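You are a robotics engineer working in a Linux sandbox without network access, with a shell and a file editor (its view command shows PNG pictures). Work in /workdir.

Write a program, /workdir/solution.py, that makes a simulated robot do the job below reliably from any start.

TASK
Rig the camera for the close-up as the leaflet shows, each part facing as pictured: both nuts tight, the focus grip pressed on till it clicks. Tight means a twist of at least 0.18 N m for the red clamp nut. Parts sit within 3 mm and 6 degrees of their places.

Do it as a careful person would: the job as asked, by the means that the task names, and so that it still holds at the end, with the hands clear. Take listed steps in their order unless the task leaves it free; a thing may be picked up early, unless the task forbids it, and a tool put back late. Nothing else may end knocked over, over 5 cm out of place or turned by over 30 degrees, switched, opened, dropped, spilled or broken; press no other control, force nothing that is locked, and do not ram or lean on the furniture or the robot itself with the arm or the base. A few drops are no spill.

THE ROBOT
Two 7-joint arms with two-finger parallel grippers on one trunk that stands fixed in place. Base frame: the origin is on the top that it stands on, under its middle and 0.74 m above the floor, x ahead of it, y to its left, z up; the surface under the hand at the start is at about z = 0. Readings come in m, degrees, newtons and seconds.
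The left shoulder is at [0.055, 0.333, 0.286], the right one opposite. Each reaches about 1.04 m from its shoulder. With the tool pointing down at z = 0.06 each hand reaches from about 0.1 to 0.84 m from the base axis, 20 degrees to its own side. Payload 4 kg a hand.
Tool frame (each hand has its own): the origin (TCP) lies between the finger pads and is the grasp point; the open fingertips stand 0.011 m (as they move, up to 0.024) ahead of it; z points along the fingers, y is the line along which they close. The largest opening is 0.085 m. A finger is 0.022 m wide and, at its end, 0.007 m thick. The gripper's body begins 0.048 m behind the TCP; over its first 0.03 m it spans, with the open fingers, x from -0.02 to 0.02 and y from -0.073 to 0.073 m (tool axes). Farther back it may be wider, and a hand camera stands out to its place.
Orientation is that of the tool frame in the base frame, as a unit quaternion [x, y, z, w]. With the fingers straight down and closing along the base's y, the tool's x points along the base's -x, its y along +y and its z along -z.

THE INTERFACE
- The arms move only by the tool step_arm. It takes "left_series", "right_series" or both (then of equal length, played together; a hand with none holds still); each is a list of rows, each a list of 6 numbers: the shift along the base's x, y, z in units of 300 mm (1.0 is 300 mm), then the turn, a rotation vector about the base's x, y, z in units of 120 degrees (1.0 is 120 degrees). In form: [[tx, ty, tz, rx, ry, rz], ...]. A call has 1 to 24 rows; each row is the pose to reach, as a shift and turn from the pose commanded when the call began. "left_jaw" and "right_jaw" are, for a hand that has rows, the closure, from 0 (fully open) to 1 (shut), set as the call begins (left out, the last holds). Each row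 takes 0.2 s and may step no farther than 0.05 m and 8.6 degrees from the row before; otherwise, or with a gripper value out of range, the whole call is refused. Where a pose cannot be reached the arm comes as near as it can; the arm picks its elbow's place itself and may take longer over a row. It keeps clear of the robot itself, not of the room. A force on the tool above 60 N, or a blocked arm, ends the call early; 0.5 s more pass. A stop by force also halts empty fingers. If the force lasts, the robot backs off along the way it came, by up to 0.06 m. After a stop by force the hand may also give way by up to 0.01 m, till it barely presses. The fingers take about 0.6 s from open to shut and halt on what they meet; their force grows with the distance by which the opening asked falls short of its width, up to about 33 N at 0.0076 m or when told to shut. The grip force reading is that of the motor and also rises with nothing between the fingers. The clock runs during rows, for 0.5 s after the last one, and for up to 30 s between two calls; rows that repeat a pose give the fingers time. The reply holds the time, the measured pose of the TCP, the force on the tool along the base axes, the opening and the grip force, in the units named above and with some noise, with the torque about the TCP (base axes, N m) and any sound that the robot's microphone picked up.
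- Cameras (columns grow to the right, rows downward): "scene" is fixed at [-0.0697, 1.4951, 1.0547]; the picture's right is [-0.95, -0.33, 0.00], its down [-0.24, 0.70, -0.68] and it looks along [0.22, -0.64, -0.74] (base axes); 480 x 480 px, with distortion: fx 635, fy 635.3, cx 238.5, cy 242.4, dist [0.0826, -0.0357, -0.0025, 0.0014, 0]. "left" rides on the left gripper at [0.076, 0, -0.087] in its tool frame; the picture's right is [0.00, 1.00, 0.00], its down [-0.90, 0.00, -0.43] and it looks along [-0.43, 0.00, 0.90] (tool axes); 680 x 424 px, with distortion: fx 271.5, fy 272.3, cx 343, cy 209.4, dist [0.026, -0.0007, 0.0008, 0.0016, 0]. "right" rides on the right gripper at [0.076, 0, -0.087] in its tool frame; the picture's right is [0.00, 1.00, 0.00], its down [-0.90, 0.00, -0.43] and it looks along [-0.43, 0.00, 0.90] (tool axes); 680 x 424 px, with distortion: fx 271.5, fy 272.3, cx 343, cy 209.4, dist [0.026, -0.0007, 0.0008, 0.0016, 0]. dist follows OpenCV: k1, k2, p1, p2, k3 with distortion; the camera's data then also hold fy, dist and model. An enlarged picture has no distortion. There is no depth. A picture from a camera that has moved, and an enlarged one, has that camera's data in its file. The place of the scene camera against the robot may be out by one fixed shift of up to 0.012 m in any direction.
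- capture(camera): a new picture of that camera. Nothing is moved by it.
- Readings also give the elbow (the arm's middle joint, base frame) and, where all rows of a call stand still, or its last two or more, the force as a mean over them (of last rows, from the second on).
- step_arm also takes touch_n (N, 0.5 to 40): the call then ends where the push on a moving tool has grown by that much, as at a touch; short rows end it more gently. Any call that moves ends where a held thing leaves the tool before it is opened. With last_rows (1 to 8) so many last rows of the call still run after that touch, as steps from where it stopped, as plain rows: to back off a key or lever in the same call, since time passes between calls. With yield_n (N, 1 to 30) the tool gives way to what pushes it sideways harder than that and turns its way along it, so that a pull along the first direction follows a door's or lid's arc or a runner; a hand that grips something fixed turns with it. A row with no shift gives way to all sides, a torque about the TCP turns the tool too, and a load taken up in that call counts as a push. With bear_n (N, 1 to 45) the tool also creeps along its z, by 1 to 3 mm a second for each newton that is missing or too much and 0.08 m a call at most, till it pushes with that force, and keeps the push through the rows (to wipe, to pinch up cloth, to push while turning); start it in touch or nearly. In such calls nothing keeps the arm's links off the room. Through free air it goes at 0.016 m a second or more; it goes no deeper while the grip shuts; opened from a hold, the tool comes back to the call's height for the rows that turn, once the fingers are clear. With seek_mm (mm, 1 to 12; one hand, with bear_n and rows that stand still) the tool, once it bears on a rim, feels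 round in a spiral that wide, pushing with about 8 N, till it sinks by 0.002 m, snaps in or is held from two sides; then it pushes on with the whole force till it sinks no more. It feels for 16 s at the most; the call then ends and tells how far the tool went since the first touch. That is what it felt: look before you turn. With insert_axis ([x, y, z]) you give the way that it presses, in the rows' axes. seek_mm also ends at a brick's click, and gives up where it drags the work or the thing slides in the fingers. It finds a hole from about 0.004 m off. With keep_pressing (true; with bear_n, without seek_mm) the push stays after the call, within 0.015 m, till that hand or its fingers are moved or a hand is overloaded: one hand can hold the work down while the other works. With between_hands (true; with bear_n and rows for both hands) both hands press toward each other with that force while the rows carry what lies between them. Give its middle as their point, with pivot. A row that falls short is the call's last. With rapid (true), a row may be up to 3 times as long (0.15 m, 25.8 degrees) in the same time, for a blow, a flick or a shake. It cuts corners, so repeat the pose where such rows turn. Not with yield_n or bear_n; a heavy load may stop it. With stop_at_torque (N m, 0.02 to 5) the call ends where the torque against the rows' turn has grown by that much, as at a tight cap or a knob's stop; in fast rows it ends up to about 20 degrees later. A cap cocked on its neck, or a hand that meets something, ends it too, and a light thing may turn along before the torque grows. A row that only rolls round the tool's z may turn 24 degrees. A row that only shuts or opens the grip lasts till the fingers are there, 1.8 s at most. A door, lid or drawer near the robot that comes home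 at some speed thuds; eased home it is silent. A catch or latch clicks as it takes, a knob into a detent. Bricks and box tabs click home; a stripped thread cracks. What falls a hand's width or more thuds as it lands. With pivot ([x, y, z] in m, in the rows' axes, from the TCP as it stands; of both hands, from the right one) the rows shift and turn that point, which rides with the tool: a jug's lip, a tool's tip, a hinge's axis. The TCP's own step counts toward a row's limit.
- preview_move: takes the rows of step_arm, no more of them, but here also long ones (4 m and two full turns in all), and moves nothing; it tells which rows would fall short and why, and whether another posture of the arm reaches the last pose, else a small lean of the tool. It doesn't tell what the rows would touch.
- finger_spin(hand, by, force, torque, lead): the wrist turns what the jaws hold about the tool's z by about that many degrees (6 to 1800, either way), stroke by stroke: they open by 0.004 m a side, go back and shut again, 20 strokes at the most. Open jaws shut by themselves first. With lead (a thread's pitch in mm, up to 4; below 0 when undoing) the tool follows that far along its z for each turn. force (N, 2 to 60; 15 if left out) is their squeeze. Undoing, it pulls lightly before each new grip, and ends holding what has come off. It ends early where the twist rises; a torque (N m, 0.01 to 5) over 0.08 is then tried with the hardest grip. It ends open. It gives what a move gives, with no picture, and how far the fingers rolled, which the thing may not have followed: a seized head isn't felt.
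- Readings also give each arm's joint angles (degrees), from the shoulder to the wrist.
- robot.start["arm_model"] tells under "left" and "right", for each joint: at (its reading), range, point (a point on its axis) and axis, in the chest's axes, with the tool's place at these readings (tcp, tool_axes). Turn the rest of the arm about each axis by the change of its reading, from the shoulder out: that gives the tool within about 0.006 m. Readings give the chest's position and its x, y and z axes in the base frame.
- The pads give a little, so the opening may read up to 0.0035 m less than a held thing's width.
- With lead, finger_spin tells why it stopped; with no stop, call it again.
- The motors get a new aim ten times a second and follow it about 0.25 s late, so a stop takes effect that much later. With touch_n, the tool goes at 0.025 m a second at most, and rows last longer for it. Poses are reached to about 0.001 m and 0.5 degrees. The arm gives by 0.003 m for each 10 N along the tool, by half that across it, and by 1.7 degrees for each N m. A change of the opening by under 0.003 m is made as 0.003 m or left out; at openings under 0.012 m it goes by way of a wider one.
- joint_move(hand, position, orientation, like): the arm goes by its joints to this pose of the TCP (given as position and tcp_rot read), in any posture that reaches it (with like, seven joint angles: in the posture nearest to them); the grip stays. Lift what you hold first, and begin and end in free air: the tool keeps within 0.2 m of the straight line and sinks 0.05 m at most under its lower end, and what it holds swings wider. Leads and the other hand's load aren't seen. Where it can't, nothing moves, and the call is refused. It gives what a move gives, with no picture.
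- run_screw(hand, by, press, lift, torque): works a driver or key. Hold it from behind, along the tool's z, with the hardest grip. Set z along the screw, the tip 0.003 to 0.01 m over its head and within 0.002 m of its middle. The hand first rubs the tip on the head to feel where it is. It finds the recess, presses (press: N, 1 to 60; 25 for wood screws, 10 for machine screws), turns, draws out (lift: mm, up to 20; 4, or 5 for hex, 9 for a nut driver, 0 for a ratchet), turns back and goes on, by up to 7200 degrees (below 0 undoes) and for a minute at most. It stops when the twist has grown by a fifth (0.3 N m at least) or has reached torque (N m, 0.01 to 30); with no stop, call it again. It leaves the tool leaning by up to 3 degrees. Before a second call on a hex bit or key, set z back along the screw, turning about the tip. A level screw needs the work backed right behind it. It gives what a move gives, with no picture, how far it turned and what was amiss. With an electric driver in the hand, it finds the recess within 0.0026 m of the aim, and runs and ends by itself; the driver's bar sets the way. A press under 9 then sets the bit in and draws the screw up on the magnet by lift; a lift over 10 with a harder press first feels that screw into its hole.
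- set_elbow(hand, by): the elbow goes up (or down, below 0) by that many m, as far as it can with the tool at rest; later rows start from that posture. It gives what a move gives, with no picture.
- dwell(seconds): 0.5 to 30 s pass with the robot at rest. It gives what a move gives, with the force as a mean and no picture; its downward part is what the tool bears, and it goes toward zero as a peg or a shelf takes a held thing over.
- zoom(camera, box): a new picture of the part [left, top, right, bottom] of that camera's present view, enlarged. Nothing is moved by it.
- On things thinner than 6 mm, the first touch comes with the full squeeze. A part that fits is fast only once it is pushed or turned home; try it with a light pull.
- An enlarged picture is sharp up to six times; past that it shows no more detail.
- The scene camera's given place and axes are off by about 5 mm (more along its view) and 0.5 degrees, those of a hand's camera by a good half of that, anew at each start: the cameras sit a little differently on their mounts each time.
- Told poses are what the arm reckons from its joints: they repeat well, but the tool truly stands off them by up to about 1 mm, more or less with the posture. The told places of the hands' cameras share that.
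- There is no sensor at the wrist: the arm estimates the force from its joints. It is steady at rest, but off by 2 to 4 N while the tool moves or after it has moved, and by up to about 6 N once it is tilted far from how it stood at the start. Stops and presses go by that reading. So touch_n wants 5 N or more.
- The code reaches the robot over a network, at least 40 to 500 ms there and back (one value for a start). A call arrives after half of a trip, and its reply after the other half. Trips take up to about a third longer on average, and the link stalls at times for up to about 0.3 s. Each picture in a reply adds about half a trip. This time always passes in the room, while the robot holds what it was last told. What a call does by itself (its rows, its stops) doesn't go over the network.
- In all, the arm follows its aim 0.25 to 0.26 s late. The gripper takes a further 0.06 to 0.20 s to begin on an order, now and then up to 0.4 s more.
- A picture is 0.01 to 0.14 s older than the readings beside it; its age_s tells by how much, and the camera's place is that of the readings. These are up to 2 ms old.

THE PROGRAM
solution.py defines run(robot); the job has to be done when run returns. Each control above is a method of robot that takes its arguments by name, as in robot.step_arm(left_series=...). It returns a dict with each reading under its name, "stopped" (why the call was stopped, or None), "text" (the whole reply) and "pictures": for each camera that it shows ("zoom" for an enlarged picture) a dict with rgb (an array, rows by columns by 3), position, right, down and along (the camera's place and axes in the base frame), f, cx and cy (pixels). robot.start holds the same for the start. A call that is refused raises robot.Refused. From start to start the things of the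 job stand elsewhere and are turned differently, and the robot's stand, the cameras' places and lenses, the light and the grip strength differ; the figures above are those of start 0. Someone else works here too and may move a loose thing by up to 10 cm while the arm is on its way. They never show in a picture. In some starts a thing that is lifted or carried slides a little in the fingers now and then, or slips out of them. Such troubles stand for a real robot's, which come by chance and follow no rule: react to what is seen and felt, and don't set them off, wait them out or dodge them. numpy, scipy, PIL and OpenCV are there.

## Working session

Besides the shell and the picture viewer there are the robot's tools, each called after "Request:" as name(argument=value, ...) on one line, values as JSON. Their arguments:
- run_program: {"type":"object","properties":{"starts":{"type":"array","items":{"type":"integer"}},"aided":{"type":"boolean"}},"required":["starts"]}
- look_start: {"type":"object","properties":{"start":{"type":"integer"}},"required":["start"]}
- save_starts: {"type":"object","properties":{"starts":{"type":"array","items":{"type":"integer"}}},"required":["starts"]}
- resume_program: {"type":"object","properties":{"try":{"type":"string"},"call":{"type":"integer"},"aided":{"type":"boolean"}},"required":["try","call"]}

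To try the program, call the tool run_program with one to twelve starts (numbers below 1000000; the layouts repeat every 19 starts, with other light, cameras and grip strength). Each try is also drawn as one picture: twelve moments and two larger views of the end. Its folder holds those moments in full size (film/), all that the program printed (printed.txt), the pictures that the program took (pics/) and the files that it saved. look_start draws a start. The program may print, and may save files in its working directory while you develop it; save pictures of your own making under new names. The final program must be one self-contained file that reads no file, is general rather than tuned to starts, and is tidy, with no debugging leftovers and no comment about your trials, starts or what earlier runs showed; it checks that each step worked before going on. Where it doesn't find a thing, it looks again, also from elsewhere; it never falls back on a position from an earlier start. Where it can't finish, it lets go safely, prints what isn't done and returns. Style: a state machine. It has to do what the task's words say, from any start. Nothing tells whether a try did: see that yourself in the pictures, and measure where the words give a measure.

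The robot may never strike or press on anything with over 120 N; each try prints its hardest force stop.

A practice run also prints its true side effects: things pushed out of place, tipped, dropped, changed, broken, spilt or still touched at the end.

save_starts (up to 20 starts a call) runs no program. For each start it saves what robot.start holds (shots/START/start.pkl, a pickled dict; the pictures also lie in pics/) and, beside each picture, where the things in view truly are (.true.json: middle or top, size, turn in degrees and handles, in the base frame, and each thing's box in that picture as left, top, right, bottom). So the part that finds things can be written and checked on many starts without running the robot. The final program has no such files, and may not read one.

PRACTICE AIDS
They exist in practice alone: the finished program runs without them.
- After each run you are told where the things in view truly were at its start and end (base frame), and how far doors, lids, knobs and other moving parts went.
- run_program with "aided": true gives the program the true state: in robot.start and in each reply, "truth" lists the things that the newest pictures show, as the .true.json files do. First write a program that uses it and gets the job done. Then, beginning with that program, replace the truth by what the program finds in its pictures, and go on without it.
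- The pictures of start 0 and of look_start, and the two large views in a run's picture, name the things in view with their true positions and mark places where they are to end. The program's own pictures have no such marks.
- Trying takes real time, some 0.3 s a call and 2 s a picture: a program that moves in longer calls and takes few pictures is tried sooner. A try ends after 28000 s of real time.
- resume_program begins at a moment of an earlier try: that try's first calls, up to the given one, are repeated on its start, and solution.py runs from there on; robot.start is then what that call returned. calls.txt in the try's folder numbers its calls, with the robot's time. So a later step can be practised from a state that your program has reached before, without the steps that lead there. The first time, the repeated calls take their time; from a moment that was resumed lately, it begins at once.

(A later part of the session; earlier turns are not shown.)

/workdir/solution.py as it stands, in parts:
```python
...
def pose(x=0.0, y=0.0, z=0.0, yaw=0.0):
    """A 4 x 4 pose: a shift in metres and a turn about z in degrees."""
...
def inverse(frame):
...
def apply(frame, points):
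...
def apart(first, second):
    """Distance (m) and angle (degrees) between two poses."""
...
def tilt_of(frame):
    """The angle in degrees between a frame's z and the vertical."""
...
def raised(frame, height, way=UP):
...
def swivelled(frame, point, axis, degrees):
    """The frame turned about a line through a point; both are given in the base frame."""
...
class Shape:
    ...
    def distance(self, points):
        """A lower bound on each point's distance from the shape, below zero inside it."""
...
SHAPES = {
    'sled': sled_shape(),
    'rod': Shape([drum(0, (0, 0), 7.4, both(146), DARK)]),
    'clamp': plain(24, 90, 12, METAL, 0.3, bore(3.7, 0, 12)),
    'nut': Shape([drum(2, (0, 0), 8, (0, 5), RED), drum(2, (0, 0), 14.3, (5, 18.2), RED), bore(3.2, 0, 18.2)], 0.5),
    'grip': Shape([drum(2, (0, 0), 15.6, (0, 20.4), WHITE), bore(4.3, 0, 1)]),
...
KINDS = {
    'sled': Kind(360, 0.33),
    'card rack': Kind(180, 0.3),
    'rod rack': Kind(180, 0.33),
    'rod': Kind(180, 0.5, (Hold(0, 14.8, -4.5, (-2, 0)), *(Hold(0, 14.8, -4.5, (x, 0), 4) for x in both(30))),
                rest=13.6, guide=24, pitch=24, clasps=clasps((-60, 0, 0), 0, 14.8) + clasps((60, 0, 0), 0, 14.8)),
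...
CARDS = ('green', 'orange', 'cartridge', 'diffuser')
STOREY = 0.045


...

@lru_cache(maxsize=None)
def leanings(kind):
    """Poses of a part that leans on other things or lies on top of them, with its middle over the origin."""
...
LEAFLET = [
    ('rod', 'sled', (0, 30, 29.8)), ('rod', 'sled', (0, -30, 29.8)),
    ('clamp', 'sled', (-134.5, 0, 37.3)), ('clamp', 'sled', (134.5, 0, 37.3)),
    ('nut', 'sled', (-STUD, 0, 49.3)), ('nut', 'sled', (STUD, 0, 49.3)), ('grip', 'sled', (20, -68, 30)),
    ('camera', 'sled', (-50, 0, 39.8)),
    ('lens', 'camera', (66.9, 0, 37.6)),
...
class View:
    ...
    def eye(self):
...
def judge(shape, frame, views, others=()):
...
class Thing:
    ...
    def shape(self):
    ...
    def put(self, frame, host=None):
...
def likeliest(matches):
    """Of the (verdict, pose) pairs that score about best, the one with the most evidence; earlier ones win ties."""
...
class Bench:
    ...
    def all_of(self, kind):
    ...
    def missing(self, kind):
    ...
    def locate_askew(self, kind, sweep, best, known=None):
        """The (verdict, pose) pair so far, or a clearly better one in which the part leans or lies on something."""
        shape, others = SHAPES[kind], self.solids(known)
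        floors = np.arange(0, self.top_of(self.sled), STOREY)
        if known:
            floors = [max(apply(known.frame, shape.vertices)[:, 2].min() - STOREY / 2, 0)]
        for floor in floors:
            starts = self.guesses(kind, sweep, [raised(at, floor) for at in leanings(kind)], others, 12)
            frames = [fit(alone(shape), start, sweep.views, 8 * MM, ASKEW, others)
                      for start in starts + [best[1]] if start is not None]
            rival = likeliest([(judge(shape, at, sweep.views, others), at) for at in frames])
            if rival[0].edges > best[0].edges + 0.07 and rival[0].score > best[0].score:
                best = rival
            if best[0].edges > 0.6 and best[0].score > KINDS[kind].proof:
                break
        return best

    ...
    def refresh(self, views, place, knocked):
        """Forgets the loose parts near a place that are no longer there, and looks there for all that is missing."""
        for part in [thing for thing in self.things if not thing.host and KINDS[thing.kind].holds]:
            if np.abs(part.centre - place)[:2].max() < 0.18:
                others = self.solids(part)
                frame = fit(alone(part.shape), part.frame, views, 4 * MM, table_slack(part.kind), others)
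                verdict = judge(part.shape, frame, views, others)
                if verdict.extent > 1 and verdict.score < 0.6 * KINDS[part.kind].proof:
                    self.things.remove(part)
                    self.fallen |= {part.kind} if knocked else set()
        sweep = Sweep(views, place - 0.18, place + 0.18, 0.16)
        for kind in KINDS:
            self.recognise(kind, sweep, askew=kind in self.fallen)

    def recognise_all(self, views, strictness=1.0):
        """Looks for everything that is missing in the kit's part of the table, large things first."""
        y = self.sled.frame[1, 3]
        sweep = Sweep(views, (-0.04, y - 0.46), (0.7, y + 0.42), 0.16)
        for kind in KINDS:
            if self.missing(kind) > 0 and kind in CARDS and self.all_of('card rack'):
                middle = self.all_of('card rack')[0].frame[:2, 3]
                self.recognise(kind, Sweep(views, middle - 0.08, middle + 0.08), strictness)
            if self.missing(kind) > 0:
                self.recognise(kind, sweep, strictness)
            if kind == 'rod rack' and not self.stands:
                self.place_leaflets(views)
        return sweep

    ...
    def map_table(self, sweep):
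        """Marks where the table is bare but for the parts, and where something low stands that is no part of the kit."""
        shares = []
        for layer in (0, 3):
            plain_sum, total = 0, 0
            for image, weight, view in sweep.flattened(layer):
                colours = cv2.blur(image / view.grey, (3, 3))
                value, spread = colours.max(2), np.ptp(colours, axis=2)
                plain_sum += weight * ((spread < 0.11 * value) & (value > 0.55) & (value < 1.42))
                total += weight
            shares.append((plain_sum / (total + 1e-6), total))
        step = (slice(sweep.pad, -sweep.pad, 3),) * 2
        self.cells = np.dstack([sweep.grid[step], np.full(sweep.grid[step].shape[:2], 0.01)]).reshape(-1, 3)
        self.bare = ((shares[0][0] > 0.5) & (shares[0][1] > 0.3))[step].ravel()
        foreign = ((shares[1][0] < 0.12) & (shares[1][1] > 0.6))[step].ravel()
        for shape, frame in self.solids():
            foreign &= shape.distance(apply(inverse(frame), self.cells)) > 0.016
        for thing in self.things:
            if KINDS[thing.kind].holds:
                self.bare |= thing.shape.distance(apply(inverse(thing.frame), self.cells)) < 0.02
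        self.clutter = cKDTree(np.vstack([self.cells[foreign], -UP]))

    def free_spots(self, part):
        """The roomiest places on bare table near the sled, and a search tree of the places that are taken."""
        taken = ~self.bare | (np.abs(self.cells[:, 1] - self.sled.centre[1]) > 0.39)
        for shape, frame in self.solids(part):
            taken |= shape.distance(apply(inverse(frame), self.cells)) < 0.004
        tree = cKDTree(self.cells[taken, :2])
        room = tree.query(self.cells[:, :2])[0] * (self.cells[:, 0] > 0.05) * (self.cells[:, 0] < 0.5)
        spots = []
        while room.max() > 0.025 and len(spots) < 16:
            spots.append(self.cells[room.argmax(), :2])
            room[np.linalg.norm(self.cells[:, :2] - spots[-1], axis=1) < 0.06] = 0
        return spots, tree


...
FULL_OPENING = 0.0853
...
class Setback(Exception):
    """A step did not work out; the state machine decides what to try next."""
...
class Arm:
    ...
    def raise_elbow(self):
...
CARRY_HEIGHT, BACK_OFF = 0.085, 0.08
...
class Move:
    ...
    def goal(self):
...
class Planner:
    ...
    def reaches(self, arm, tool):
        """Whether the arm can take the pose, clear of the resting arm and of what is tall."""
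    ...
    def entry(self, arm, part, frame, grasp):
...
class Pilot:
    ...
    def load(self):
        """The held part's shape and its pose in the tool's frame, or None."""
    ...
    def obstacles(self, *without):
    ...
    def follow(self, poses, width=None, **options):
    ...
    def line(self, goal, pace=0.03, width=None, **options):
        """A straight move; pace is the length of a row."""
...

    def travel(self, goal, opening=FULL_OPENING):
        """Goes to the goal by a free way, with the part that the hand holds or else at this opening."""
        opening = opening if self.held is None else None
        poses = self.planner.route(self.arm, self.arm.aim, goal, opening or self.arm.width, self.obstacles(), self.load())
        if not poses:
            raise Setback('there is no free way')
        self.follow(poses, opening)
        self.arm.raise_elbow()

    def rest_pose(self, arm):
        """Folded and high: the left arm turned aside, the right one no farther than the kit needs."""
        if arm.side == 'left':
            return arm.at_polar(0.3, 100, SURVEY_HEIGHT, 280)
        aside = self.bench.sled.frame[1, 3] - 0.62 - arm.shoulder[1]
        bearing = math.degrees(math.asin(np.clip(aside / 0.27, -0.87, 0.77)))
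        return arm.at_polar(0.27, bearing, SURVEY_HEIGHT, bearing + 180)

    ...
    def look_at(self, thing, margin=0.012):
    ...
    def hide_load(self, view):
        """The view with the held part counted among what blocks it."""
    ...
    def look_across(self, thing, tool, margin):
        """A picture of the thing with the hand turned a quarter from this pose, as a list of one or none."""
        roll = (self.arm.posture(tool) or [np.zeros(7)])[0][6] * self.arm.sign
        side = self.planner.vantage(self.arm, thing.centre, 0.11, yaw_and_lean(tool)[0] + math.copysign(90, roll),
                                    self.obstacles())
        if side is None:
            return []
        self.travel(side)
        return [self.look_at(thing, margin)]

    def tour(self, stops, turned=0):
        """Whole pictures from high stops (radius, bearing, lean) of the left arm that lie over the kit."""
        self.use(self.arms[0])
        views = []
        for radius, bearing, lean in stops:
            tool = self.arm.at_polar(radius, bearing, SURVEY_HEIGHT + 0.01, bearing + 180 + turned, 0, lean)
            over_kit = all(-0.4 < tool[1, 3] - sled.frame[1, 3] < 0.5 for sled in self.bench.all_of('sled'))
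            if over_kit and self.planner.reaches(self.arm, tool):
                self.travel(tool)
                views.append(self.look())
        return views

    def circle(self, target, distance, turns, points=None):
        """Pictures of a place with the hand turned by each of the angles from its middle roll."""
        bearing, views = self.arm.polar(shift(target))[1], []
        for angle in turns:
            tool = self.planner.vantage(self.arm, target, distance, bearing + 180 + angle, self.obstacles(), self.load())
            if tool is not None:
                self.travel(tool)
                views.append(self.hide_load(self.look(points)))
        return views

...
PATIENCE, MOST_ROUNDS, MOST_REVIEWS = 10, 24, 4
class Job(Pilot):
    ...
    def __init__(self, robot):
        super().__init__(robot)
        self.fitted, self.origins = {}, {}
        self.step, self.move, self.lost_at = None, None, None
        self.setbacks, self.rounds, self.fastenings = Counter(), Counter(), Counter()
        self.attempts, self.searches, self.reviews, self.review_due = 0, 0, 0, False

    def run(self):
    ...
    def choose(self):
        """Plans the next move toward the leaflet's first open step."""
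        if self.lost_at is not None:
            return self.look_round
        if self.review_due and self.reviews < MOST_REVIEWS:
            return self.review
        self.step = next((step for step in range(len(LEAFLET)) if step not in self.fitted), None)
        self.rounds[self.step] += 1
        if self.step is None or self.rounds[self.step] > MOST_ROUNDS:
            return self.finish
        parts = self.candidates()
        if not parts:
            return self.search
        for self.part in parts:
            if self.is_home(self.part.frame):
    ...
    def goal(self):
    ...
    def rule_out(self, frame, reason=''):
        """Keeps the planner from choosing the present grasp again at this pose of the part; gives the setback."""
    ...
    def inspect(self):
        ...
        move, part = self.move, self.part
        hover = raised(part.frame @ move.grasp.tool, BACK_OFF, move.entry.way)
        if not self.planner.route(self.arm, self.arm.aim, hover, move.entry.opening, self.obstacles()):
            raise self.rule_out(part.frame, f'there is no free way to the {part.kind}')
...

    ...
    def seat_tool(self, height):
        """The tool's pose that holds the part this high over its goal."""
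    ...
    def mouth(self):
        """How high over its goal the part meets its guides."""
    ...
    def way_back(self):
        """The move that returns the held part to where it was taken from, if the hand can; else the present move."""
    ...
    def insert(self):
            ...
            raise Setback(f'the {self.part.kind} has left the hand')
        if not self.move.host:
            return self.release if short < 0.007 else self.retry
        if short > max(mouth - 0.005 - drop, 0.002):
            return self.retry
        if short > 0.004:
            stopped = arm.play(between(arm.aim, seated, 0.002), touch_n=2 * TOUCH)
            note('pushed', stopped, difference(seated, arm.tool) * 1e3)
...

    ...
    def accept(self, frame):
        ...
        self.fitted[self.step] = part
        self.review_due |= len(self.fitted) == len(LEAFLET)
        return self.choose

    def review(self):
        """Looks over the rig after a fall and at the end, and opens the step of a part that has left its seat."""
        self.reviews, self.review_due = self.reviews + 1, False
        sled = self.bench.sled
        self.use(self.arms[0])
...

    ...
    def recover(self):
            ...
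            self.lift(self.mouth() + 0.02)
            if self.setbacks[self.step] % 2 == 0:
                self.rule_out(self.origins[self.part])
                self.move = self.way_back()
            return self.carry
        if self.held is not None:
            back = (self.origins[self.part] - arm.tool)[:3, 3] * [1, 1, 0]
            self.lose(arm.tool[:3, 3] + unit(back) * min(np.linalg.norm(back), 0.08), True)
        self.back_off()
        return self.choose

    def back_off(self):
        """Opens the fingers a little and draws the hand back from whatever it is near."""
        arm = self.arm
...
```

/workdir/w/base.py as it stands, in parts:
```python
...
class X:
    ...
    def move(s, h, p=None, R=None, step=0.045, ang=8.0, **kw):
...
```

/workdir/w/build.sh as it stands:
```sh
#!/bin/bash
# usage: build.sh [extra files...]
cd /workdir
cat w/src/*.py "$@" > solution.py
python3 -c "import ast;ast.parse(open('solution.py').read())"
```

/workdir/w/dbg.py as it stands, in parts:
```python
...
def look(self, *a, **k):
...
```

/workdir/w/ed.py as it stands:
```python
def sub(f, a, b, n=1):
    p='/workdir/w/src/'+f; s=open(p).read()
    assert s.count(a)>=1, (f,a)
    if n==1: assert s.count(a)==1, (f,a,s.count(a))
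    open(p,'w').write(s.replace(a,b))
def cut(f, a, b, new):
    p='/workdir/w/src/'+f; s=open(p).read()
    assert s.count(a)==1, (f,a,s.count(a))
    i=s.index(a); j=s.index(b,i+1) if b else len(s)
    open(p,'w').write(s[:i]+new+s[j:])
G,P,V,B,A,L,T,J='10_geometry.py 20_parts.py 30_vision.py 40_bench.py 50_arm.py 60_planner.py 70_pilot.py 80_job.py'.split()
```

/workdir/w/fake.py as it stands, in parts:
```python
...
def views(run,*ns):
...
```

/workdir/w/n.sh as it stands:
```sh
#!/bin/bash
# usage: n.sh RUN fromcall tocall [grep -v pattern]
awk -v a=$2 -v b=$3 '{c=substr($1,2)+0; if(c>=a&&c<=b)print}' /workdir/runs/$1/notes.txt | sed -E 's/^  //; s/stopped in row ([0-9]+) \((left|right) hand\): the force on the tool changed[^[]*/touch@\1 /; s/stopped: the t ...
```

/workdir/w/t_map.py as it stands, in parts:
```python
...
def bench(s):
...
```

```bash
cd /workdir; cp -r w/src w/src_v4; cat > /tmp/e1.py <<'E'
exec(open('/workdir/w/ed.py').read())
# --- bench
sub(B,"""        for kind in KINDS:
            if self.missing(kind) > 0 and kind in CARDS and self.all_of('card rack'):""","""        for kind in (*KINDS, 'rod rack', 'card rack'):
            if self.missing(kind) > 0 and kind in CARDS and self.all_of('card rack'):""")
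sub(B,'"""Looks for everything that is missing in the kit\'s part of the table, large things first."""',
      '"""Looks for everything that is missing, large things first, and again for racks that their parts half hide."""')
sub(B,"""            if KINDS[thing.kind].holds:
                self.bare |=""","""            if KINDS[thing.kind].holds and not KINDS[thing.kind].rest:
                self.bare |=""")
sub(B,"""    def free_spots(self, part):""","""    def occupy(self, shape, frame):
        \"\"\"Notes that something stands where the shape would lie at this pose.\"\"\"
        self.bare &= shape.distance(apply(inverse(frame), self.cells)) > 0.02

    def free_spots(self, part):""")
# --- pilot
cut(T,"    def travel(self, goal, opening=FULL_OPENING):","    def rest_pose(self, arm):",'''    def way_to(self, goal, opening=FULL_OPENING):
        """Poses that lead to the goal, if need be by the arm's rest pose; None if there is no free way."""
        def route(start, end):
            width = opening if self.held is None else self.arm.width
            return self.planner.route(self.arm, start, end, width, self.obstacles(), self.load())

        direct, rest = route(self.arm.aim, goal), self.planner.rests[self.arm]
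        legs = [direct] if direct else [route(self.arm.aim, rest), route(rest, goal)]
        return sum(legs, []) if all(legs) else None

    def reach(self, goal, opening=FULL_OPENING):
        """Goes to the goal with the held part, or else at this opening; tells whether there was a free way."""
        poses = goal is not None and self.way_to(goal, opening)
        if poses:
            self.follow(poses, opening if self.held is None else None)
            self.arm.raise_elbow()
        return bool(poses)

    def travel(self, goal, opening=FULL_OPENING):
        if not self.reach(goal, opening):
            raise Setback('there is no free way')

''')
sub(T,"""        if side is None:
            return []
        self.travel(side)
        return [self.look_at(thing, margin)]""","""        return [self.look_at(thing, margin)] if self.reach(side) else []""")
sub(T,"""            if over_kit and self.planner.reaches(self.arm, tool):
                self.travel(tool)
                views.append(self.look())""","""            if over_kit and self.planner.reaches(self.arm, tool) and self.reach(tool):
                views.append(self.look())""")
sub(T,"""            if tool is not None:
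                self.travel(tool)
                views.append(self.hide_load(self.look(points)))""","""            if self.reach(tool):
                views.append(self.hide_load(self.look(points)))""")
# --- job
sub(J,"""        if not self.planner.route(self.arm, self.arm.aim, hover, move.entry.opening, self.obstacles()):""",
      """        if not self.way_to(hover, move.entry.opening):""")
sub(J,"""        if not self.move.host:
            return self.release if short < 0.007 else self.retry
""","""        if not self.move.host:
            if short > 0.005 and self.move.seat is not self.origins[self.part]:
                self.bench.occupy(self.part.shape, self.move.seat)
                raise Setback(f'the place for the {self.part.kind} is not free')
            return self.release if short < 0.007 else self.retry
""")
sub(J,"""            if self.setbacks[self.step] % 2 == 0:
                self.rule_out(self.origins[self.part])
                self.move = self.way_back()
            return self.carry
        if self.held is not None:
""","""            if self.setbacks[self.step] % 2 == 0:
                self.rule_out(self.origins[self.part])
            if self.setbacks[self.step] % 2 == 0 or not self.move.host:
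                self.move = self.way_back()
            return self.carry
        if self.held is not None and self.move.host and apart(arm.tool, self.seat_tool(0))[0] < self.mouth() + 0.012:
            self.part.put(self.goal(), self.move.host)
            self.held, self.review_due = None, True
            self.line(raised(arm.aim, BACK_OFF), 0.015)
            return self.examine
        if self.held is not None:
""")
sub(J,"""        if self.review_due and self.reviews < MOST_REVIEWS:
            return self.review
""","""        if self.review_due and self.reviews[self.is_rigged()] < MOST_REVIEWS:
            return self.review
""")
sub(J,"""        self.setbacks, self.rounds, self.fastenings = Counter(), Counter(), Counter()
        self.attempts, self.searches, self.reviews, self.review_due = 0, 0, 0, False
""","""        self.setbacks, self.rounds, self.fastenings, self.reviews = Counter(), Counter(), Counter(), Counter()
        self.attempts, self.searches, self.review_due = 0, 0, False
""")
sub(J,"""        self.reviews, self.review_due = self.reviews + 1, False
""","""        self.reviews[self.is_rigged()] += 1
        self.review_due = False
""")
sub(J,"""        self.review_due |= len(self.fitted) == len(LEAFLET)
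        return self.choose
""","""        self.review_due |= self.is_rigged()
        return self.choose

    def is_rigged(self):
        return len(self.fitted) == len(LEAFLET)
""")
# --- plain blocks
sub(P,"""@lru_cache(maxsize=None)
def leanings(kind):""","""def upended(kind, frame):
    \"\"\"The pose in which a part fills the same room with its top where its foot was.\"\"\"
    return frame @ swivelled(np.eye(4), SHAPES[kind].middle, (1, 0, 0), 180)


@lru_cache(maxsize=None)
def leanings(kind):""")
sub(P,"""STOREY = 0.045
""","""BLOCKS = ('clamp', 'battery', 'cartridge', 'diffuser')
STOREY = 0.045
""")
sub(B,"""            rival = likeliest([(judge(shape, at, sweep.views, others), at) for at in frames])
""","""            frames = [upended(kind, at) if kind in BLOCKS and tilt_of(at) > 120 else at for at in frames]
            rival = likeliest([(judge(shape, at, sweep.views, others), at) for at in frames])
""")
E
python3 /tmp/e1.py; cat > /tmp/cfg.py <<'E'
STEPS={s:[9,10,18] for s in (39,40,41,42)}
DROPS={s:{9:.3,10:.15,18:.3} for s in (39,40,41,42)}
STEPS[34]=STEPS[37]=[0,1,2,3]
E
w/build.sh w/dbg.py /tmp/cfg.py; python3 w/lint.py solution.py | head
```

```text
unused: ['_']
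long lines: [497, 1434, 1510, 1629, 1651, 1686, 2420, 2436, 2446, 2447, 2448, 2467, 2476, 2490]
```

Request:
run_program(starts=[39,40,41,42,34,37])

```text
start 39: the program ran to its end; ended at 513 s after 122 calls; force stops 0; side effects: none; picture: runs/024_start39/film.png
truly, at the start (base frame, m): camera sled middle [0.352, 0.06, 0.032], turned -90.0 degrees; carbon rod middle [0.453, 0.06, 0.013], turned -90.0 degrees; carbon rod middle [0.498, 0.06, 0.013], turned -90.0 degrees; rod clamp middle [0.069, -0.096, 0.006], turned 170.0 degrees; film camera middle [0.181, 0.351, 0.041], turned -74.0 degrees; macro lens middle [0.293, 0.295, 0.029], turned -97.0 degrees; filter hood middle [0.405, 0.283, 0.039], turned -160.0 degrees; orange lens filter middle [0.485, -0.14, 0.047], turned -90.0 degrees; green lens filter middle [0.485, -0.18, 0.047], turned -90.0 degrees; memory cartridge middle [0.485, -0.26, 0.022], turned -90.0 degrees; camera battery middle [0.228, 0.233, 0.025], turned -4.0 degrees; accessory bar middle [0.3, -0.185, 0.013], turned -83.0 degrees; little monitor middle [0.17, 0.106, 0.026], turned -81.0 degrees; camera microphone middle [0.186, -0.12, 0.021], turned -155.0 degrees; camera floodlight middle [0.389, -0.287, 0.023], turned 12.0 degrees; white diffuser middle [0.485, -0.22, 0.034], turned -90.0 degrees
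truly, at the end (base frame, m): camera sled middle [0.352, 0.06, 0.032], turned -90.0 degrees; carbon rod middle [0.453, 0.06, 0.013], turned -90.0 degrees; rod clamp middle [0.058, 0.102, 0.006], turned 39.0 degrees; carbon rod middle [0.497, 0.06, 0.013], turned -90.0 degrees; rod clamp middle [0.069, -0.096, 0.006], turned 170.0 degrees; film camera middle [0.181, 0.351, 0.041], turned -74.0 degrees; macro lens middle [0.293, 0.295, 0.029], turned -97.0 degrees; filter hood middle [0.405, 0.283, 0.039], turned -160.0 degrees; orange lens filter middle [0.485, -0.14, 0.047], turned -90.0 degrees; green lens filter middle [0.485, -0.18, 0.047], turned -90.0 degrees; memory cartridge middle [0.507, 0.096, 0.015], turned 0.0 degrees; camera battery middle [0.228, 0.233, 0.025], turned -4.0 degrees; accessory bar middle [0.3, -0.185, 0.013], turned -83.0 degrees; little monitor middle [0.17, 0.106, 0.026], turned -81.0 degrees; camera microphone middle [0.186, -0.12, 0.021], turned -155.0 degrees; camera floodlight middle [0.389, -0.287, 0.023], turned 12.0 degrees
c50 s9 carry: TEST DROP of the cartridge
c63 s9 choose: no hand can take the cartridge
c71 s9 choose: no hand can take the cartridge
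c78 s9 choose: no hand can take the cartridge
c85 s9 choose: no hand can take the cartridge
c92 s9 choose: no hand can take the cartridge
c99 s9 choose: no hand can take the cartridge
c106 s9 choose: no hand can take the cartridge
c113 s9 choose: no hand can take the cartridge
c120 s9 choose: no hand can take the cartridge
c120 s9 not fitted: cartridge, battery, diffuser
END 513.4 {'calls': 122, 'looks': 48} cpu 446 MB 254

start 40: the program ran to its end; ended at 402 s after 123 calls; force stops 0; side effects: none; picture: runs/024_start40/film.png
truly, at the start (base frame, m): camera sled middle [0.352, 0.56, 0.032], turned -90.0 degrees; carbon rod middle [0.453, 0.56, 0.013], turned -90.0 degrees; rod clamp middle [0.168, 0.692, 0.006], turned -16.0 degrees; carbon rod middle [0.498, 0.56, 0.013], turned -90.0 degrees; rod clamp middle [0.379, 0.268, 0.006], turned 97.0 degrees; film camera middle [0.158, 0.81, 0.041], turned 113.0 degrees; macro lens middle [0.412, 0.831, 0.025], turned 101.0 degrees; filter hood middle [0.62, 0.898, 0.039], turned 162.0 degrees; orange lens filter middle [0.485, 0.36, 0.047], turned -90.0 degrees; green lens filter middle [0.485, 0.32, 0.047], turned -90.0 degrees; memory cartridge middle [0.485, 0.24, 0.022], turned -90.0 degrees; camera battery middle [0.555, 0.819, 0.025], turned -144.0 degrees; accessory bar middle [0.288, 0.333, 0.013], turned -92.0 degrees; little monitor middle [0.077, 0.465, 0.026], turned 78.0 degrees; camera microphone middle [0.245, 0.455, 0.021], turned 85.0 degrees; camera floodlight middle [0.391, 0.191, 0.023], turned 73.0 degrees
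truly, at the end (base frame, m): camera sled middle [0.352, 0.56, 0.032], turned -90.0 degrees; carbon rod middle [0.454, 0.56, 0.013], turned -89.0 degrees; rod clamp middle [0.168, 0.692, 0.006], turned -16.0 degrees; carbon rod middle [0.498, 0.567, 0.013], turned -89.0 degrees; rod clamp middle [0.379, 0.268, 0.006], turned 97.0 degrees; film camera middle [0.158, 0.81, 0.041], turned 113.0 degrees; macro lens middle [0.412, 0.831, 0.025], turned 101.0 degrees; filter hood middle [0.62, 0.898, 0.039], turned 162.0 degrees; orange lens filter middle [0.485, 0.36, 0.047], turned -90.0 degrees; green lens filter middle [0.485, 0.32, 0.047], turned -90.0 degrees; memory cartridge middle [0.504, 0.398, 0.002], turned -167.0 degrees; camera battery middle [0.555, 0.819, 0.025], turned -144.0 degrees; accessory bar middle [0.288, 0.333, 0.013], turned -92.0 degrees; little monitor middle [0.077, 0.465, 0.026], turned 78.0 degrees; camera microphone middle [0.245, 0.455, 0.021], turned 85.0 degrees; camera floodlight middle [0.391, 0.191, 0.023], turned 73.0 degrees
c47 s9 carry: TEST DROP of the cartridge
c67 s9 grasp: the fingers did not close on the cartridge
c73 s9 choose: no hand can take the cartridge
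c80 s9 choose: no hand can take the cartridge
c87 s9 choose: no hand can take the cartridge
c94 s9 choose: no hand can take the cartridge
c101 s9 choose: no hand can take the cartridge
c108 s9 choose: no hand can take the cartridge
c115 s9 choose: no hand can take the cartridge
c122 s9 choose: no hand can take the cartridge
c122 s9 not fitted: cartridge, battery, diffuser
END 402.3 {'calls': 123, 'looks': 48} cpu 139 MB 250

start 41: the program ran to its end; ended at 350 s after 120 calls; force stops 0; side effects: none; picture: runs/024_start41/film.png
truly, at the start (base frame, m): camera sled middle [0.352, 0.36, 0.032], turned -90.0 degrees; carbon rod middle [0.453, 0.36, 0.013], turned -90.0 degrees; rod clamp middle [0.322, 0.549, 0.006], turned -97.0 degrees; carbon rod middle [0.498, 0.36, 0.013], turned -90.0 degrees; rod clamp middle [0.407, 0.135, 0.006], turned -158.0 degrees; film camera middle [0.112, 0.53, 0.041], turned -126.0 degrees; macro lens middle [0.219, 0.42, 0.025], turned -55.0 degrees; filter hood middle [0.597, 0.655, 0.039], turned -136.0 degrees; orange lens filter middle [0.485, 0.16, 0.047], turned -90.0 degrees; green lens filter middle [0.485, 0.12, 0.047], turned -90.0 degrees; memory cartridge middle [0.485, 0.04, 0.022], turned -90.0 degrees; camera battery middle [0.205, 0.593, 0.025], turned 28.0 degrees; accessory bar middle [0.203, 0.279, 0.013], turned 16.0 degrees; little monitor middle [0.138, 0.027, 0.026], turned 113.0 degrees; camera microphone middle [0.25, 0.034, 0.021], turned 148.0 degrees; camera floodlight middle [0.271, 0.136, 0.023], turned -103.0 degrees
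truly, at the end (base frame, m): camera sled middle [0.352, 0.36, 0.032], turned -90.0 degrees; carbon rod middle [0.453, 0.36, 0.013], turned -90.0 degrees; rod clamp middle [0.322, 0.549, 0.006], turned -97.0 degrees; carbon rod middle [0.498, 0.36, 0.013], turned -90.0 degrees; rod clamp middle [0.407, 0.135, 0.006], turned -158.0 degrees; film camera middle [0.112, 0.53, 0.041], turned -126.0 degrees; macro lens middle [0.219, 0.42, 0.025], turned -55.0 degrees; filter hood middle [0.597, 0.655, 0.039], turned -136.0 degrees; orange lens filter middle [0.485, 0.161, 0.047], turned -90.0 degrees; green lens filter middle [0.485, 0.12, 0.047], turned -90.0 degrees; memory cartridge middle [0.36, 0.309, 0.023], turned 90.0 degrees; camera battery middle [0.205, 0.593, 0.025], turned 28.0 degrees; accessory bar middle [0.203, 0.279, 0.013], turned 16.0 degrees; little monitor middle [0.138, 0.027, 0.026], turned 113.0 degrees; camera microphone middle [0.25, 0.034, 0.021], turned 148.0 degrees; camera floodlight middle [0.271, 0.136, 0.023], turned -103.0 degrees
c50 s9 carry: TEST DROP of the cartridge
c63 s9 choose: no hand can take the cartridge
c70 s9 choose: no hand can take the cartridge
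c77 s9 choose: no hand can take the cartridge
c84 s9 choose: no hand can take the cartridge
c91 s9 choose: no hand can take the cartridge
c98 s9 choose: no hand can take the cartridge
c105 s9 choose: no hand can take the cartridge
c112 s9 choose: no hand can take the cartridge
c119 s9 choose: no hand can take the cartridge
c119 s9 not fitted: cartridge, battery, diffuser
END 350.4 {'calls': 120, 'looks': 48} cpu 123 MB 254

start 42: the program ran to its end; ended at 665 s after 252 calls; force stops 0; side effects: none; picture: runs/024_start42/film.png
truly, at the start (base frame, m): camera sled middle [0.352, 0.06, 0.032], turned -90.0 degrees; carbon rod middle [0.453, 0.06, 0.013], turned -90.0 degrees; rod clamp middle [0.202, 0.234, 0.006], turned -42.0 degrees; carbon rod middle [0.498, 0.06, 0.013], turned -90.0 degrees; rod clamp middle [0.245, -0.159, 0.006], turned -78.0 degrees; film camera middle [0.188, 0.063, 0.041], turned -44.0 degrees; macro lens middle [0.236, 0.368, 0.025], turned 87.0 degrees; filter hood middle [0.511, 0.324, 0.039], turned 73.0 degrees; orange lens filter middle [0.485, -0.14, 0.047], turned -90.0 degrees; green lens filter middle [0.485, -0.18, 0.047], turned -90.0 degrees; memory cartridge middle [0.485, -0.26, 0.022], turned -90.0 degrees; camera battery middle [0.297, 0.247, 0.025], turned 76.0 degrees; accessory bar middle [0.354, -0.26, 0.013], turned 157.0 degrees; little monitor middle [0.115, -0.043, 0.026], turned -37.0 degrees; camera microphone middle [0.234, -0.086, 0.021], turned -63.0 degrees; camera floodlight middle [0.139, -0.261, 0.023], turned 135.0 degrees
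truly, at the end (base frame, m): camera sled middle [0.352, 0.06, 0.032], turned -90.0 degrees; carbon rod middle [0.453, 0.06, 0.013], turned -90.0 degrees; rod clamp middle [0.202, 0.234, 0.006], turned -42.0 degrees; carbon rod middle [0.498, 0.06, 0.013], turned -90.0 degrees; rod clamp middle [0.245, -0.159, 0.006], turned -78.0 degrees; film camera middle [0.188, 0.063, 0.041], turned -44.0 degrees; macro lens middle [0.236, 0.368, 0.025], turned 87.0 degrees; filter hood middle [0.511, 0.324, 0.039], turned 73.0 degrees; orange lens filter middle [0.485, -0.14, 0.047], turned -90.0 degrees; green lens filter middle [0.485, -0.18, 0.047], turned -90.0 degrees; memory cartridge middle [0.055, -0.165, 0.002], turned 8.0 degrees; camera battery middle [0.297, 0.247, 0.025], turned 76.0 degrees; accessory bar middle [0.354, -0.26, 0.013], turned 157.0 degrees; little monitor middle [0.115, -0.043, 0.026], turned -37.0 degrees; camera microphone middle [0.234, -0.086, 0.021], turned -63.0 degrees; camera floodlight middle [0.139, -0.261, 0.023], turned 135.0 degrees
c66 s9 carry: TEST DROP of the cartridge
c113 s9 grasp: the fingers did not close on the cartridge
c126 s9 grasp: the fingers did not close on the cartridge
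c135 s9 grasp: the fingers did not close on the cartridge
c167 s9 grasp: the fingers did not close on the cartridge
c176 s9 grasp: the fingers did not close on the cartridge
c185 s9 grasp: the fingers did not close on the cartridge
c194 s9 grasp: the fingers did not close on the cartridge
c239 s9 grasp: the fingers did not close on the cartridge
c248 s9 grasp: the fingers did not close on the cartridge
c248 s9 not fitted: cartridge, battery, diffuser
END 665.2 {'calls': 252, 'looks': 72} cpu 238 MB 254

start 34: the program ran to its end; ended at 392 s after 187 calls; force stops 0; side effects: none; picture: runs/024_start34/film.png
truly, at the start (base frame, m): camera sled middle [0.322, 0.34, 0.032], turned 88.0 degrees; carbon rod middle [0.441, 0.364, 0.013], turned -92.0 degrees; rod clamp middle [0.303, 0.544, 0.006], turned 86.0 degrees; carbon rod middle [0.486, 0.363, 0.013], turned -92.0 degrees; rod clamp middle [0.17, 0.183, 0.006], turned -134.0 degrees; film camera middle [0.232, 0.681, 0.041], turned 108.0 degrees; macro lens middle [0.325, 0.702, 0.025], turned 165.0 degrees; filter hood middle [0.483, 0.641, 0.039], turned 12.0 degrees; orange lens filter middle [0.485, 0.16, 0.047], turned -90.0 degrees; green lens filter middle [0.485, 0.12, 0.047], turned -90.0 degrees; memory cartridge middle [0.485, 0.04, 0.022], turned -90.0 degrees; camera battery middle [0.11, 0.572, 0.025], turned 126.0 degrees; accessory bar middle [0.342, 0.148, 0.013], turned -90.0 degrees; little monitor middle [0.158, -0.012, 0.026], turned -161.0 degrees; camera microphone middle [0.243, 0.036, 0.021], turned -14.0 degrees; camera floodlight middle [0.347, 0.087, 0.023], turned -109.0 degrees
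truly, at the end (base frame, m): camera sled middle [0.322, 0.34, 0.032], turned 88.0 degrees; carbon rod middle [0.335, 0.34, 0.03], turned -92.0 degrees; rod clamp middle [0.298, 0.207, 0.043], turned 87.0 degrees; carbon rod middle [0.275, 0.342, 0.03], turned -92.0 degrees; rod clamp middle [0.31, 0.475, 0.043], turned -92.0 degrees; film camera middle [0.232, 0.681, 0.041], turned 108.0 degrees; macro lens middle [0.325, 0.702, 0.025], turned 165.0 degrees; filter hood middle [0.483, 0.641, 0.039], turned 12.0 degrees; orange lens filter middle [0.485, 0.16, 0.047], turned -90.0 degrees; green lens filter middle [0.485, 0.12, 0.047], turned -90.0 degrees; memory cartridge middle [0.485, 0.04, 0.022], turned -90.0 degrees; camera battery middle [0.11, 0.572, 0.025], turned 126.0 degrees; accessory bar middle [0.342, 0.148, 0.013], turned -90.0 degrees; little monitor middle [0.158, -0.012, 0.026], turned -161.0 degrees; camera microphone middle [0.243, 0.036, 0.021], turned -14.0 degrees; camera floodlight middle [0.347, 0.087, 0.023], turned -109.0 degrees
c186 sNone the camera is rigged
END 392.3 {'calls': 187, 'looks': 67} cpu 54 MB 254

start 37: the program ran to its end; ended at 425 s after 205 calls; force stops 0; side effects: none; picture: runs/024_start37/film.png
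truly, at the start (base frame, m): camera sled middle [0.352, 0.61, 0.032], turned -90.0 degrees; carbon rod middle [0.453, 0.61, 0.013], turned -90.0 degrees; rod clamp middle [0.243, 0.723, 0.006], turned -162.0 degrees; carbon rod middle [0.498, 0.61, 0.013], turned -90.0 degrees; rod clamp middle [0.189, 0.406, 0.006], turned 38.0 degrees; film camera middle [0.112, 0.888, 0.041], turned 41.0 degrees; macro lens middle [0.136, 0.636, 0.025], turned 100.0 degrees; filter hood middle [0.471, 0.872, 0.039], turned -81.0 degrees; orange lens filter middle [0.485, 0.41, 0.047], turned -90.0 degrees; green lens filter middle [0.485, 0.37, 0.047], turned -90.0 degrees; memory cartridge middle [0.485, 0.29, 0.022], turned -90.0 degrees; camera battery middle [0.301, 0.937, 0.025], turned -44.0 degrees; accessory bar middle [0.052, 0.497, 0.013], turned 87.0 degrees; little monitor middle [0.352, 0.274, 0.026], turned -157.0 degrees; camera microphone middle [0.234, 0.584, 0.021], turned 37.0 degrees; camera floodlight middle [0.2, 0.279, 0.023], turned 73.0 degrees
truly, at the end (base frame, m): camera sled middle [0.352, 0.61, 0.032], turned -90.0 degrees; carbon rod middle [0.399, 0.609, 0.03], turned 90.0 degrees; rod clamp middle [0.37, 0.744, 0.043], turned 90.0 degrees; carbon rod middle [0.34, 0.61, 0.03], turned -90.0 degrees; rod clamp middle [0.369, 0.476, 0.043], turned -89.0 degrees; film camera middle [0.112, 0.888, 0.041], turned 41.0 degrees; macro lens middle [0.136, 0.636, 0.025], turned 100.0 degrees; filter hood middle [0.471, 0.872, 0.039], turned -81.0 degrees; orange lens filter middle [0.485, 0.41, 0.047], turned -90.0 degrees; green lens filter middle [0.485, 0.37, 0.047], turned -90.0 degrees; memory cartridge middle [0.485, 0.29, 0.022], turned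 -90.0 degrees; camera battery middle [0.301, 0.937, 0.025], turned -44.0 degrees; accessory bar middle [0.052, 0.497, 0.013], turned 87.0 degrees; little monitor middle [0.352, 0.274, 0.026], turned -157.0 degrees; camera microphone middle [0.234, 0.584, 0.021], turned 37.0 degrees; camera floodlight middle [0.2, 0.279, 0.023], turned 73.0 degrees
c169 s3 examine: the clamp sits askew
c204 sNone the camera is rigged
END 425.2 {'calls': 205, 'looks': 75} cpu 70 MB 249
```

```bash
cd /workdir; w/n.sh 024_start42 60 200 'load|sled' | cut -c1-150 | head -50; grep -A7 -m1 " grasp step_arm" <(sed -n '105,120p' runs/024_start42/log.txt) | cut -c1-250
```

```text
c61 v23 gripped None 0.0040 28.300 [-0.3 0.2 -0.6 -2 0 -3.8]
c62 v24 in hand [e0.90 c0.86 x0.2 s0.52] [-1.1 -0.5 0] [0.1 -0.1 -0.1]
c65 v24 HEARD carry heard: thud
c66 v24 !! carry: TEST DROP of the cartridge
c72 v27 looked round [] [('cartridge', array([400.7, -165 , 2]), 90.00011302585199)]
c85 v30 == t=205 step 9 cartridge right l30/30 tilt 90/90 w24 open 29/42 cost 8.7 STAGE
c89 v32 inspect [e0.85 c0.96 x1.9 s0.78] [e0.73 c0.94 x0.9 s0.63] (0.0005 0.184) [397 -182.2 2.1]
c92 v32 gripped None 0.0239 31.600 [-0.1 -0.2 0.1 3.9 2.7 -2.3]
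c93 v33 in hand [e0.94 c0.94 x0.8 s0.80] [-0.2 -0.5 -0.3] [0.1 1.1 -0.2]
c101 v35 inserted 0 None [0.5 0 0.2 1.2 -1.5 1.8] [0.1, 0.7, 1.4]
c104 v35 == t=247 step 9 cartridge left l0/0 tilt 90/90 w24 open 42/42 cost 3.9 STAGE
c110 v37 inspect [e0.95 c0.97 x2.0 s0.89] [e0.96 c0.98 x1.0 s0.86] (0.0008 0.196) [264.4 -262.6 2.1]
c113 v37 gripped None 0.0000 25.900 [0.8 0 1.5 0.3 -4.4 2.9]
c113 v37 !! grasp: the fingers did not close on the cartridge
c115 v37 == t=275 step 9 cartridge left l0/0 tilt 90/90 w24 open 42/42 cost 4.1 STAGE
c119 v39 inspect [e0.92 c0.69 x2.0 s0.68] [e0.89 c0.42 x1.0 s0.48] (0.0161 2.977) [254 -274.8 2.2]
c119 v39 == t=291 step 9 cartridge left l0/0 tilt 90/90 w24 open 42/42 cost 3.9 STAGE
c123 v41 inspect [e0.95 c0.96 x2.0 s0.88] [e0.95 c0.97 x1.0 s0.85] (0.0003 0.0048) [254.2 -275 2.3]
c126 v41 gripped None 0.0000 20.000 [0.5 -0.6 1.4 -2.9 3.5 2]
c126 v41 !! grasp: the fingers did not close on the cartridge
c128 v41 == t=323 step 9 cartridge left l0/0 tilt 90/90 w24 open 42/42 cost 4.2 STAGE
c132 v43 inspect [e0.92 c0.65 x2.0 s0.66] [e0.89 c0.40 x1.0 s0.47] (0.0133 1.780) [245.3 -284.9 2.4]
c135 v43 gripped None 0.0000 26.000 [-0.1 -0.6 1.1 -2.7 -1.1 -0.4]
c135 v43 !! grasp: the fingers did not close on the cartridge
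c137 v43 == t=352 step 9 cartridge left l0/0 tilt 90/90 w24 open 42/42 cost 3.9 STAGE
c141 v45 inspect [e0.94 c0.92 x2.0 s0.84] [e0.95 c0.96 x1.0 s0.84] (0.0378 174.874) [210.3 -270.5 2.2]
c141 v45 == t=369 step 9 cartridge left l0/0 tilt 90/90 w24 open 42/42 cost 3.9 STAGE
c146 v47 inspect [e0.89 c0.83 x2.0 s0.75] [e0.82 c0.70 x1.0 s0.59] (0.0003 0.0874) [210.1 -270.4 2.2]
c149 v47 gripped None 0.0239 31.600 [-0.1 -0.3 -0.5 2.7 1.3 1.1]
c150 v48 in hand [e0.91 c0.64 x1.0 s0.62] [-0.7 0.3 -0.1] [0 -0.7 0.1]
c158 v50 inserted 0 None [0 0.4 0.2 -5.7 -0.6 -4.4] [1.9, -1.0, 1.2]
c160 v50 == t=413 step 9 cartridge left l0/0 tilt 90/90 w24 open 42/42 cost 3.9 STAGE
c164 v52 inspect [e0.92 c0.96 x2.0 s0.85] [e0.91 c0.95 x1.0 s0.80] (0.0009 0.0871) [44.2 -171.8 2.3]
c167 v52 gripped None 0.0000 22.000 [-0.5 -0.2 1.4 -5.4 2.3 1.6]
c167 v52 !! grasp: the fingers did not close on the cartridge
c169 v52 == t=442 step 9 cartridge left l0/0 tilt 90/90 w24 open 42/42 cost 3.9 STAGE
c173 v54 inspect [e0.93 c0.96 x2.0 s0.87] [e0.95 c0.96 x1.0 s0.84] (0.0081 0.896) [49.5 -178 2.5]
c176 v54 gripped None 0.0000 22.000 [0.3 -0.5 1.1 -5.9 -2 -2.5]
c176 v54 !! grasp: the fingers did not close on the cartridge
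c178 v54 == t=470 step 9 cartridge left l15/15 tilt 90/90 w24 open 42/42 cost 4.2 STAGE
c182 v56 inspect [e0.95 c0.97 x2.0 s0.88] [e0.96 c0.99 x1.0 s0.87] (0.0092 1.496) [55.4 -184.9 2.6]
c185 v56 gripped None 0.0000 25.700 [-0.1 0.4 -0.2 0.5 1.6 2.2]
c185 v56 !! grasp: the fingers did not close on the cartridge
c187 v56 == t=498 step 9 cartridge left l15/15 tilt 90/90 w24 open 42/42 cost 4.2 STAGE
c191 v58 inspect [e0.87 c0.98 x2.0 s0.82] [e0.95 c0.96 x1.0 s0.84] (0.0097 16.688) [47.4 -179.5 2.3]
c194 v58 gripped None 0.0000 25.700 [0.4 -0.3 0.1 -2.5 2.6 0]
c194 v58 !! grasp: the fingers did not close on the cartridge
c196 v58 == t=525 step 9 cartridge left l15/15 tilt 90/90 w24 open 42/42 cost 4.2 STAGE
c200 v60 inspect [e0.93 c0.95 x2.0 s0.86] [e0.93 c0.93 x1.0 s0.80] (0.0056 13.847) [49.3 -184.7 2.5]
111 t=266.5 grasp step_arm {'left_series': 1, 'left_jaw': 0.51} p=[0.2432, -0.2415, 0.0966] F=[0.6, -0.7, -0.1] w=0.042 q=[72.6, 50.2, 0.8, 68.1, -0.5, 61.8, -26.8] 
112 t=270.0 grasp step_arm {'left_series': 15, 'touch_n': 7.0} p=[0.2437, -0.2409, 0.0262] F=[0.1, -1.7, -1.4] w=0.042 q=[72.5, 55.6, 0.6, 71.0, -0.4, 53.4, -26.8] 
113 t=271.9 grasp step_arm {'left_series': 1, 'left_jaw': 1.0} p=[0.2439, -0.2411, 0.0278] F=[1.6, -1.4, 2.4] w=0.0 q=[72.5, 55.5, 0.7, 70.9, -0.4, 53.5, -26.8] 
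114 t=272.9 recover step_arm {'left_series': 1, 'left_jaw': 0.86} p=[0.244, -0.2412, 0.0282] F=[0.7, -0.4, 2.5] w=0.0116 q=[72.5, 55.4, 0.6, 71.0, -0.4, 53.5, -26.8] 
115 t=275.0 recover step_arm {'left_series': 4} p=[0.2429, -0.2409, 0.0866] F=[0.6, -1.2, -0.9] w=0.012 q=[72.5, 50.8, 0.5, 68.9, -0.2, 60.3, -27.0] 
116 t=288.0 inspect step_arm {'left_series': 14, 'left_jaw': 0.0} p=[0.2519, -0.2502, 0.11] F=[0.6, 0.9, -0.2] w=0.0851 q=[62.6, 52.6, -20.2, 63.6, 17.6, 66.6, 53.1] 
117 t=288.0 inspect zoom {'camera': 'left', 'box': [268, 142, 416, 234]} p=[0.2519, -0.2502, 0.11] F=[0.6, 0.9, -0.2] w=0.0851 q=[62.6, 52.6, -20.2, 63.6, 17.6, 66.6, 53.1] 
118 t=291.3 inspect step_arm {'left_series': 13, 'left_jaw': 0.51} p=[0.2422, -0.2407, 0.1049] F=[2.0, 0.6, -0.1] w=0.0424 q=[54.4, 56.1, -40.3, 66.7, 35.3, 69.0, 131.3] 
```

```bash
cd /workdir; grep -h "left the tool" runs/02[13]*/log.txt | awk '{print $1,$2,$3,$4}' | head -0; for f in runs/02[13]*/log.txt; do grep "left the tool" $f | sed -E "s/^([0-9]+) t=([0-9.]+) ([a-z_]+) step_arm \{'[a-z]+_series': ([0-9]+).*p=\[[^,]*, [^,]*, ([^]]*)\].*row ([0-9]+).*/${f:5:11} c\1 t\2 \3 row \6\/\4 z\5/" | cut -c1-80; done; grep -c "has left the hand" runs/02[13]*/printed.txt | grep -v ":0"
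```

```text
023_start32 c94 t184.7 grasp row 4/4 z0.0816
023_start32 c458 t1287.2 carry row 6/16 z0.1611
023_start33 c346 t1062.8 grasp row 5/5 z0.1132
023_start34 c309 t530.4 grasp row 4/4 z0.0804
023_start35 c48 t134.1 grasp row 4/4 z0.0866
023_start35 c340 t1119.1 grasp row 4/4 z0.0899
023_start35 c617 t1694.4 grasp row 5/5 z0.1355
023_start35 c675 t1876.1 grasp row 6/6 z0.0753
023_start35 c706 t1970.8 carry row 6/20 z0.2424
023_start36 c395 t1117.8 grasp row 5/5 z0.1603
023_start44 c164 t307.2 insert row 5/13 z0.0941
023_start47 c343 t1005.0 grasp row 5/5 z0.1126
023_start47 c438 t1210.4 carry row 5/13 z0.2341
023_start47 c617 t1548.4 grasp row 5/5 z0.1197
runs/023_start44/printed.txt:1sed: -e expression #1, char 129: unknown option to 's'
sed: -e expression #1, char 129: unknown option to 's'
sed: -e expression #1, char 129: unknown option to 's'
sed: -e expression #1, char 129: unknown option to 's'
sed: -e expression #1, char 129: unknown option to 's'
sed: -e expression #1, char 129: unknown option to 's'
sed: -e expression #1, char 129: unknown option to 's'
sed: -e expression #1, char 129: unknown option to 's'
```

```bash
cd /workdir; python3 w/show.py -r 024_start42 37 47 56 58; cat w/t_fall.py
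```

```text
exec(open('/workdir/w/t_plan.py').read().split("for s in map(int")[0])
rng=np.random.default_rng(int(sys.argv[1])); s=int(sys.argv[1]); only=sys.argv[2:]
b=bench(s); link=Link(Rob(s)); arms=[Arm(link,'left'),Arm(link,'right')]
for a in arms: setpose(a,park(a,b.sled.frame[1,3]))
P=Planner(b,arms); done=set()
for kind,hk,at in LEAFLET:
    if not [t for t in b.all_of(kind) if t.host is None]: continue
    part=[t for t in b.all_of(kind) if t.host is None][0]; host=b.all_of(hk)[0]; seat=shift(np.array(at)*MM)
    if kind not in done and (not only or kind in only):
        done.add(kind); b.fallen={kind}; out=[]; t0=time.time()
        for spin in (STANDING,)*(kind in('rod','lens'))+KINDS[kind].falls:
            for _ in range(500):
                fr=pose(rng.uniform(.1,.42),b.sled.centre[1]+rng.uniform(-.3,.3),0,rng.uniform(0,360))@lying(kind,spin)
                if nearest_gap(apply(fr,coarse_skin(part.shape)),b.solids(part),.008)>=.008: break
            part.put(fr); seq=[]
            for rep in range(5):
                m=P.plan(part,host,seat)
                if not m: seq.append('NONE'); break
                seq.append(f"{m.arm.side[0]}{180-tilt_of(part.frame@m.grasp.tool):.0f}/{180-tilt_of(m.goal@m.grasp.tool):.0f}")
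                if m.host: break
                part.put(m.goal)
            out.append(f"{spin}: {' '.join(seq)}".replace(', ',','))
        print(kind,f'{time.time()-t0:.0f}s',' | '.join(out),flush=True)
    part.put(host.frame@seat,host)
```

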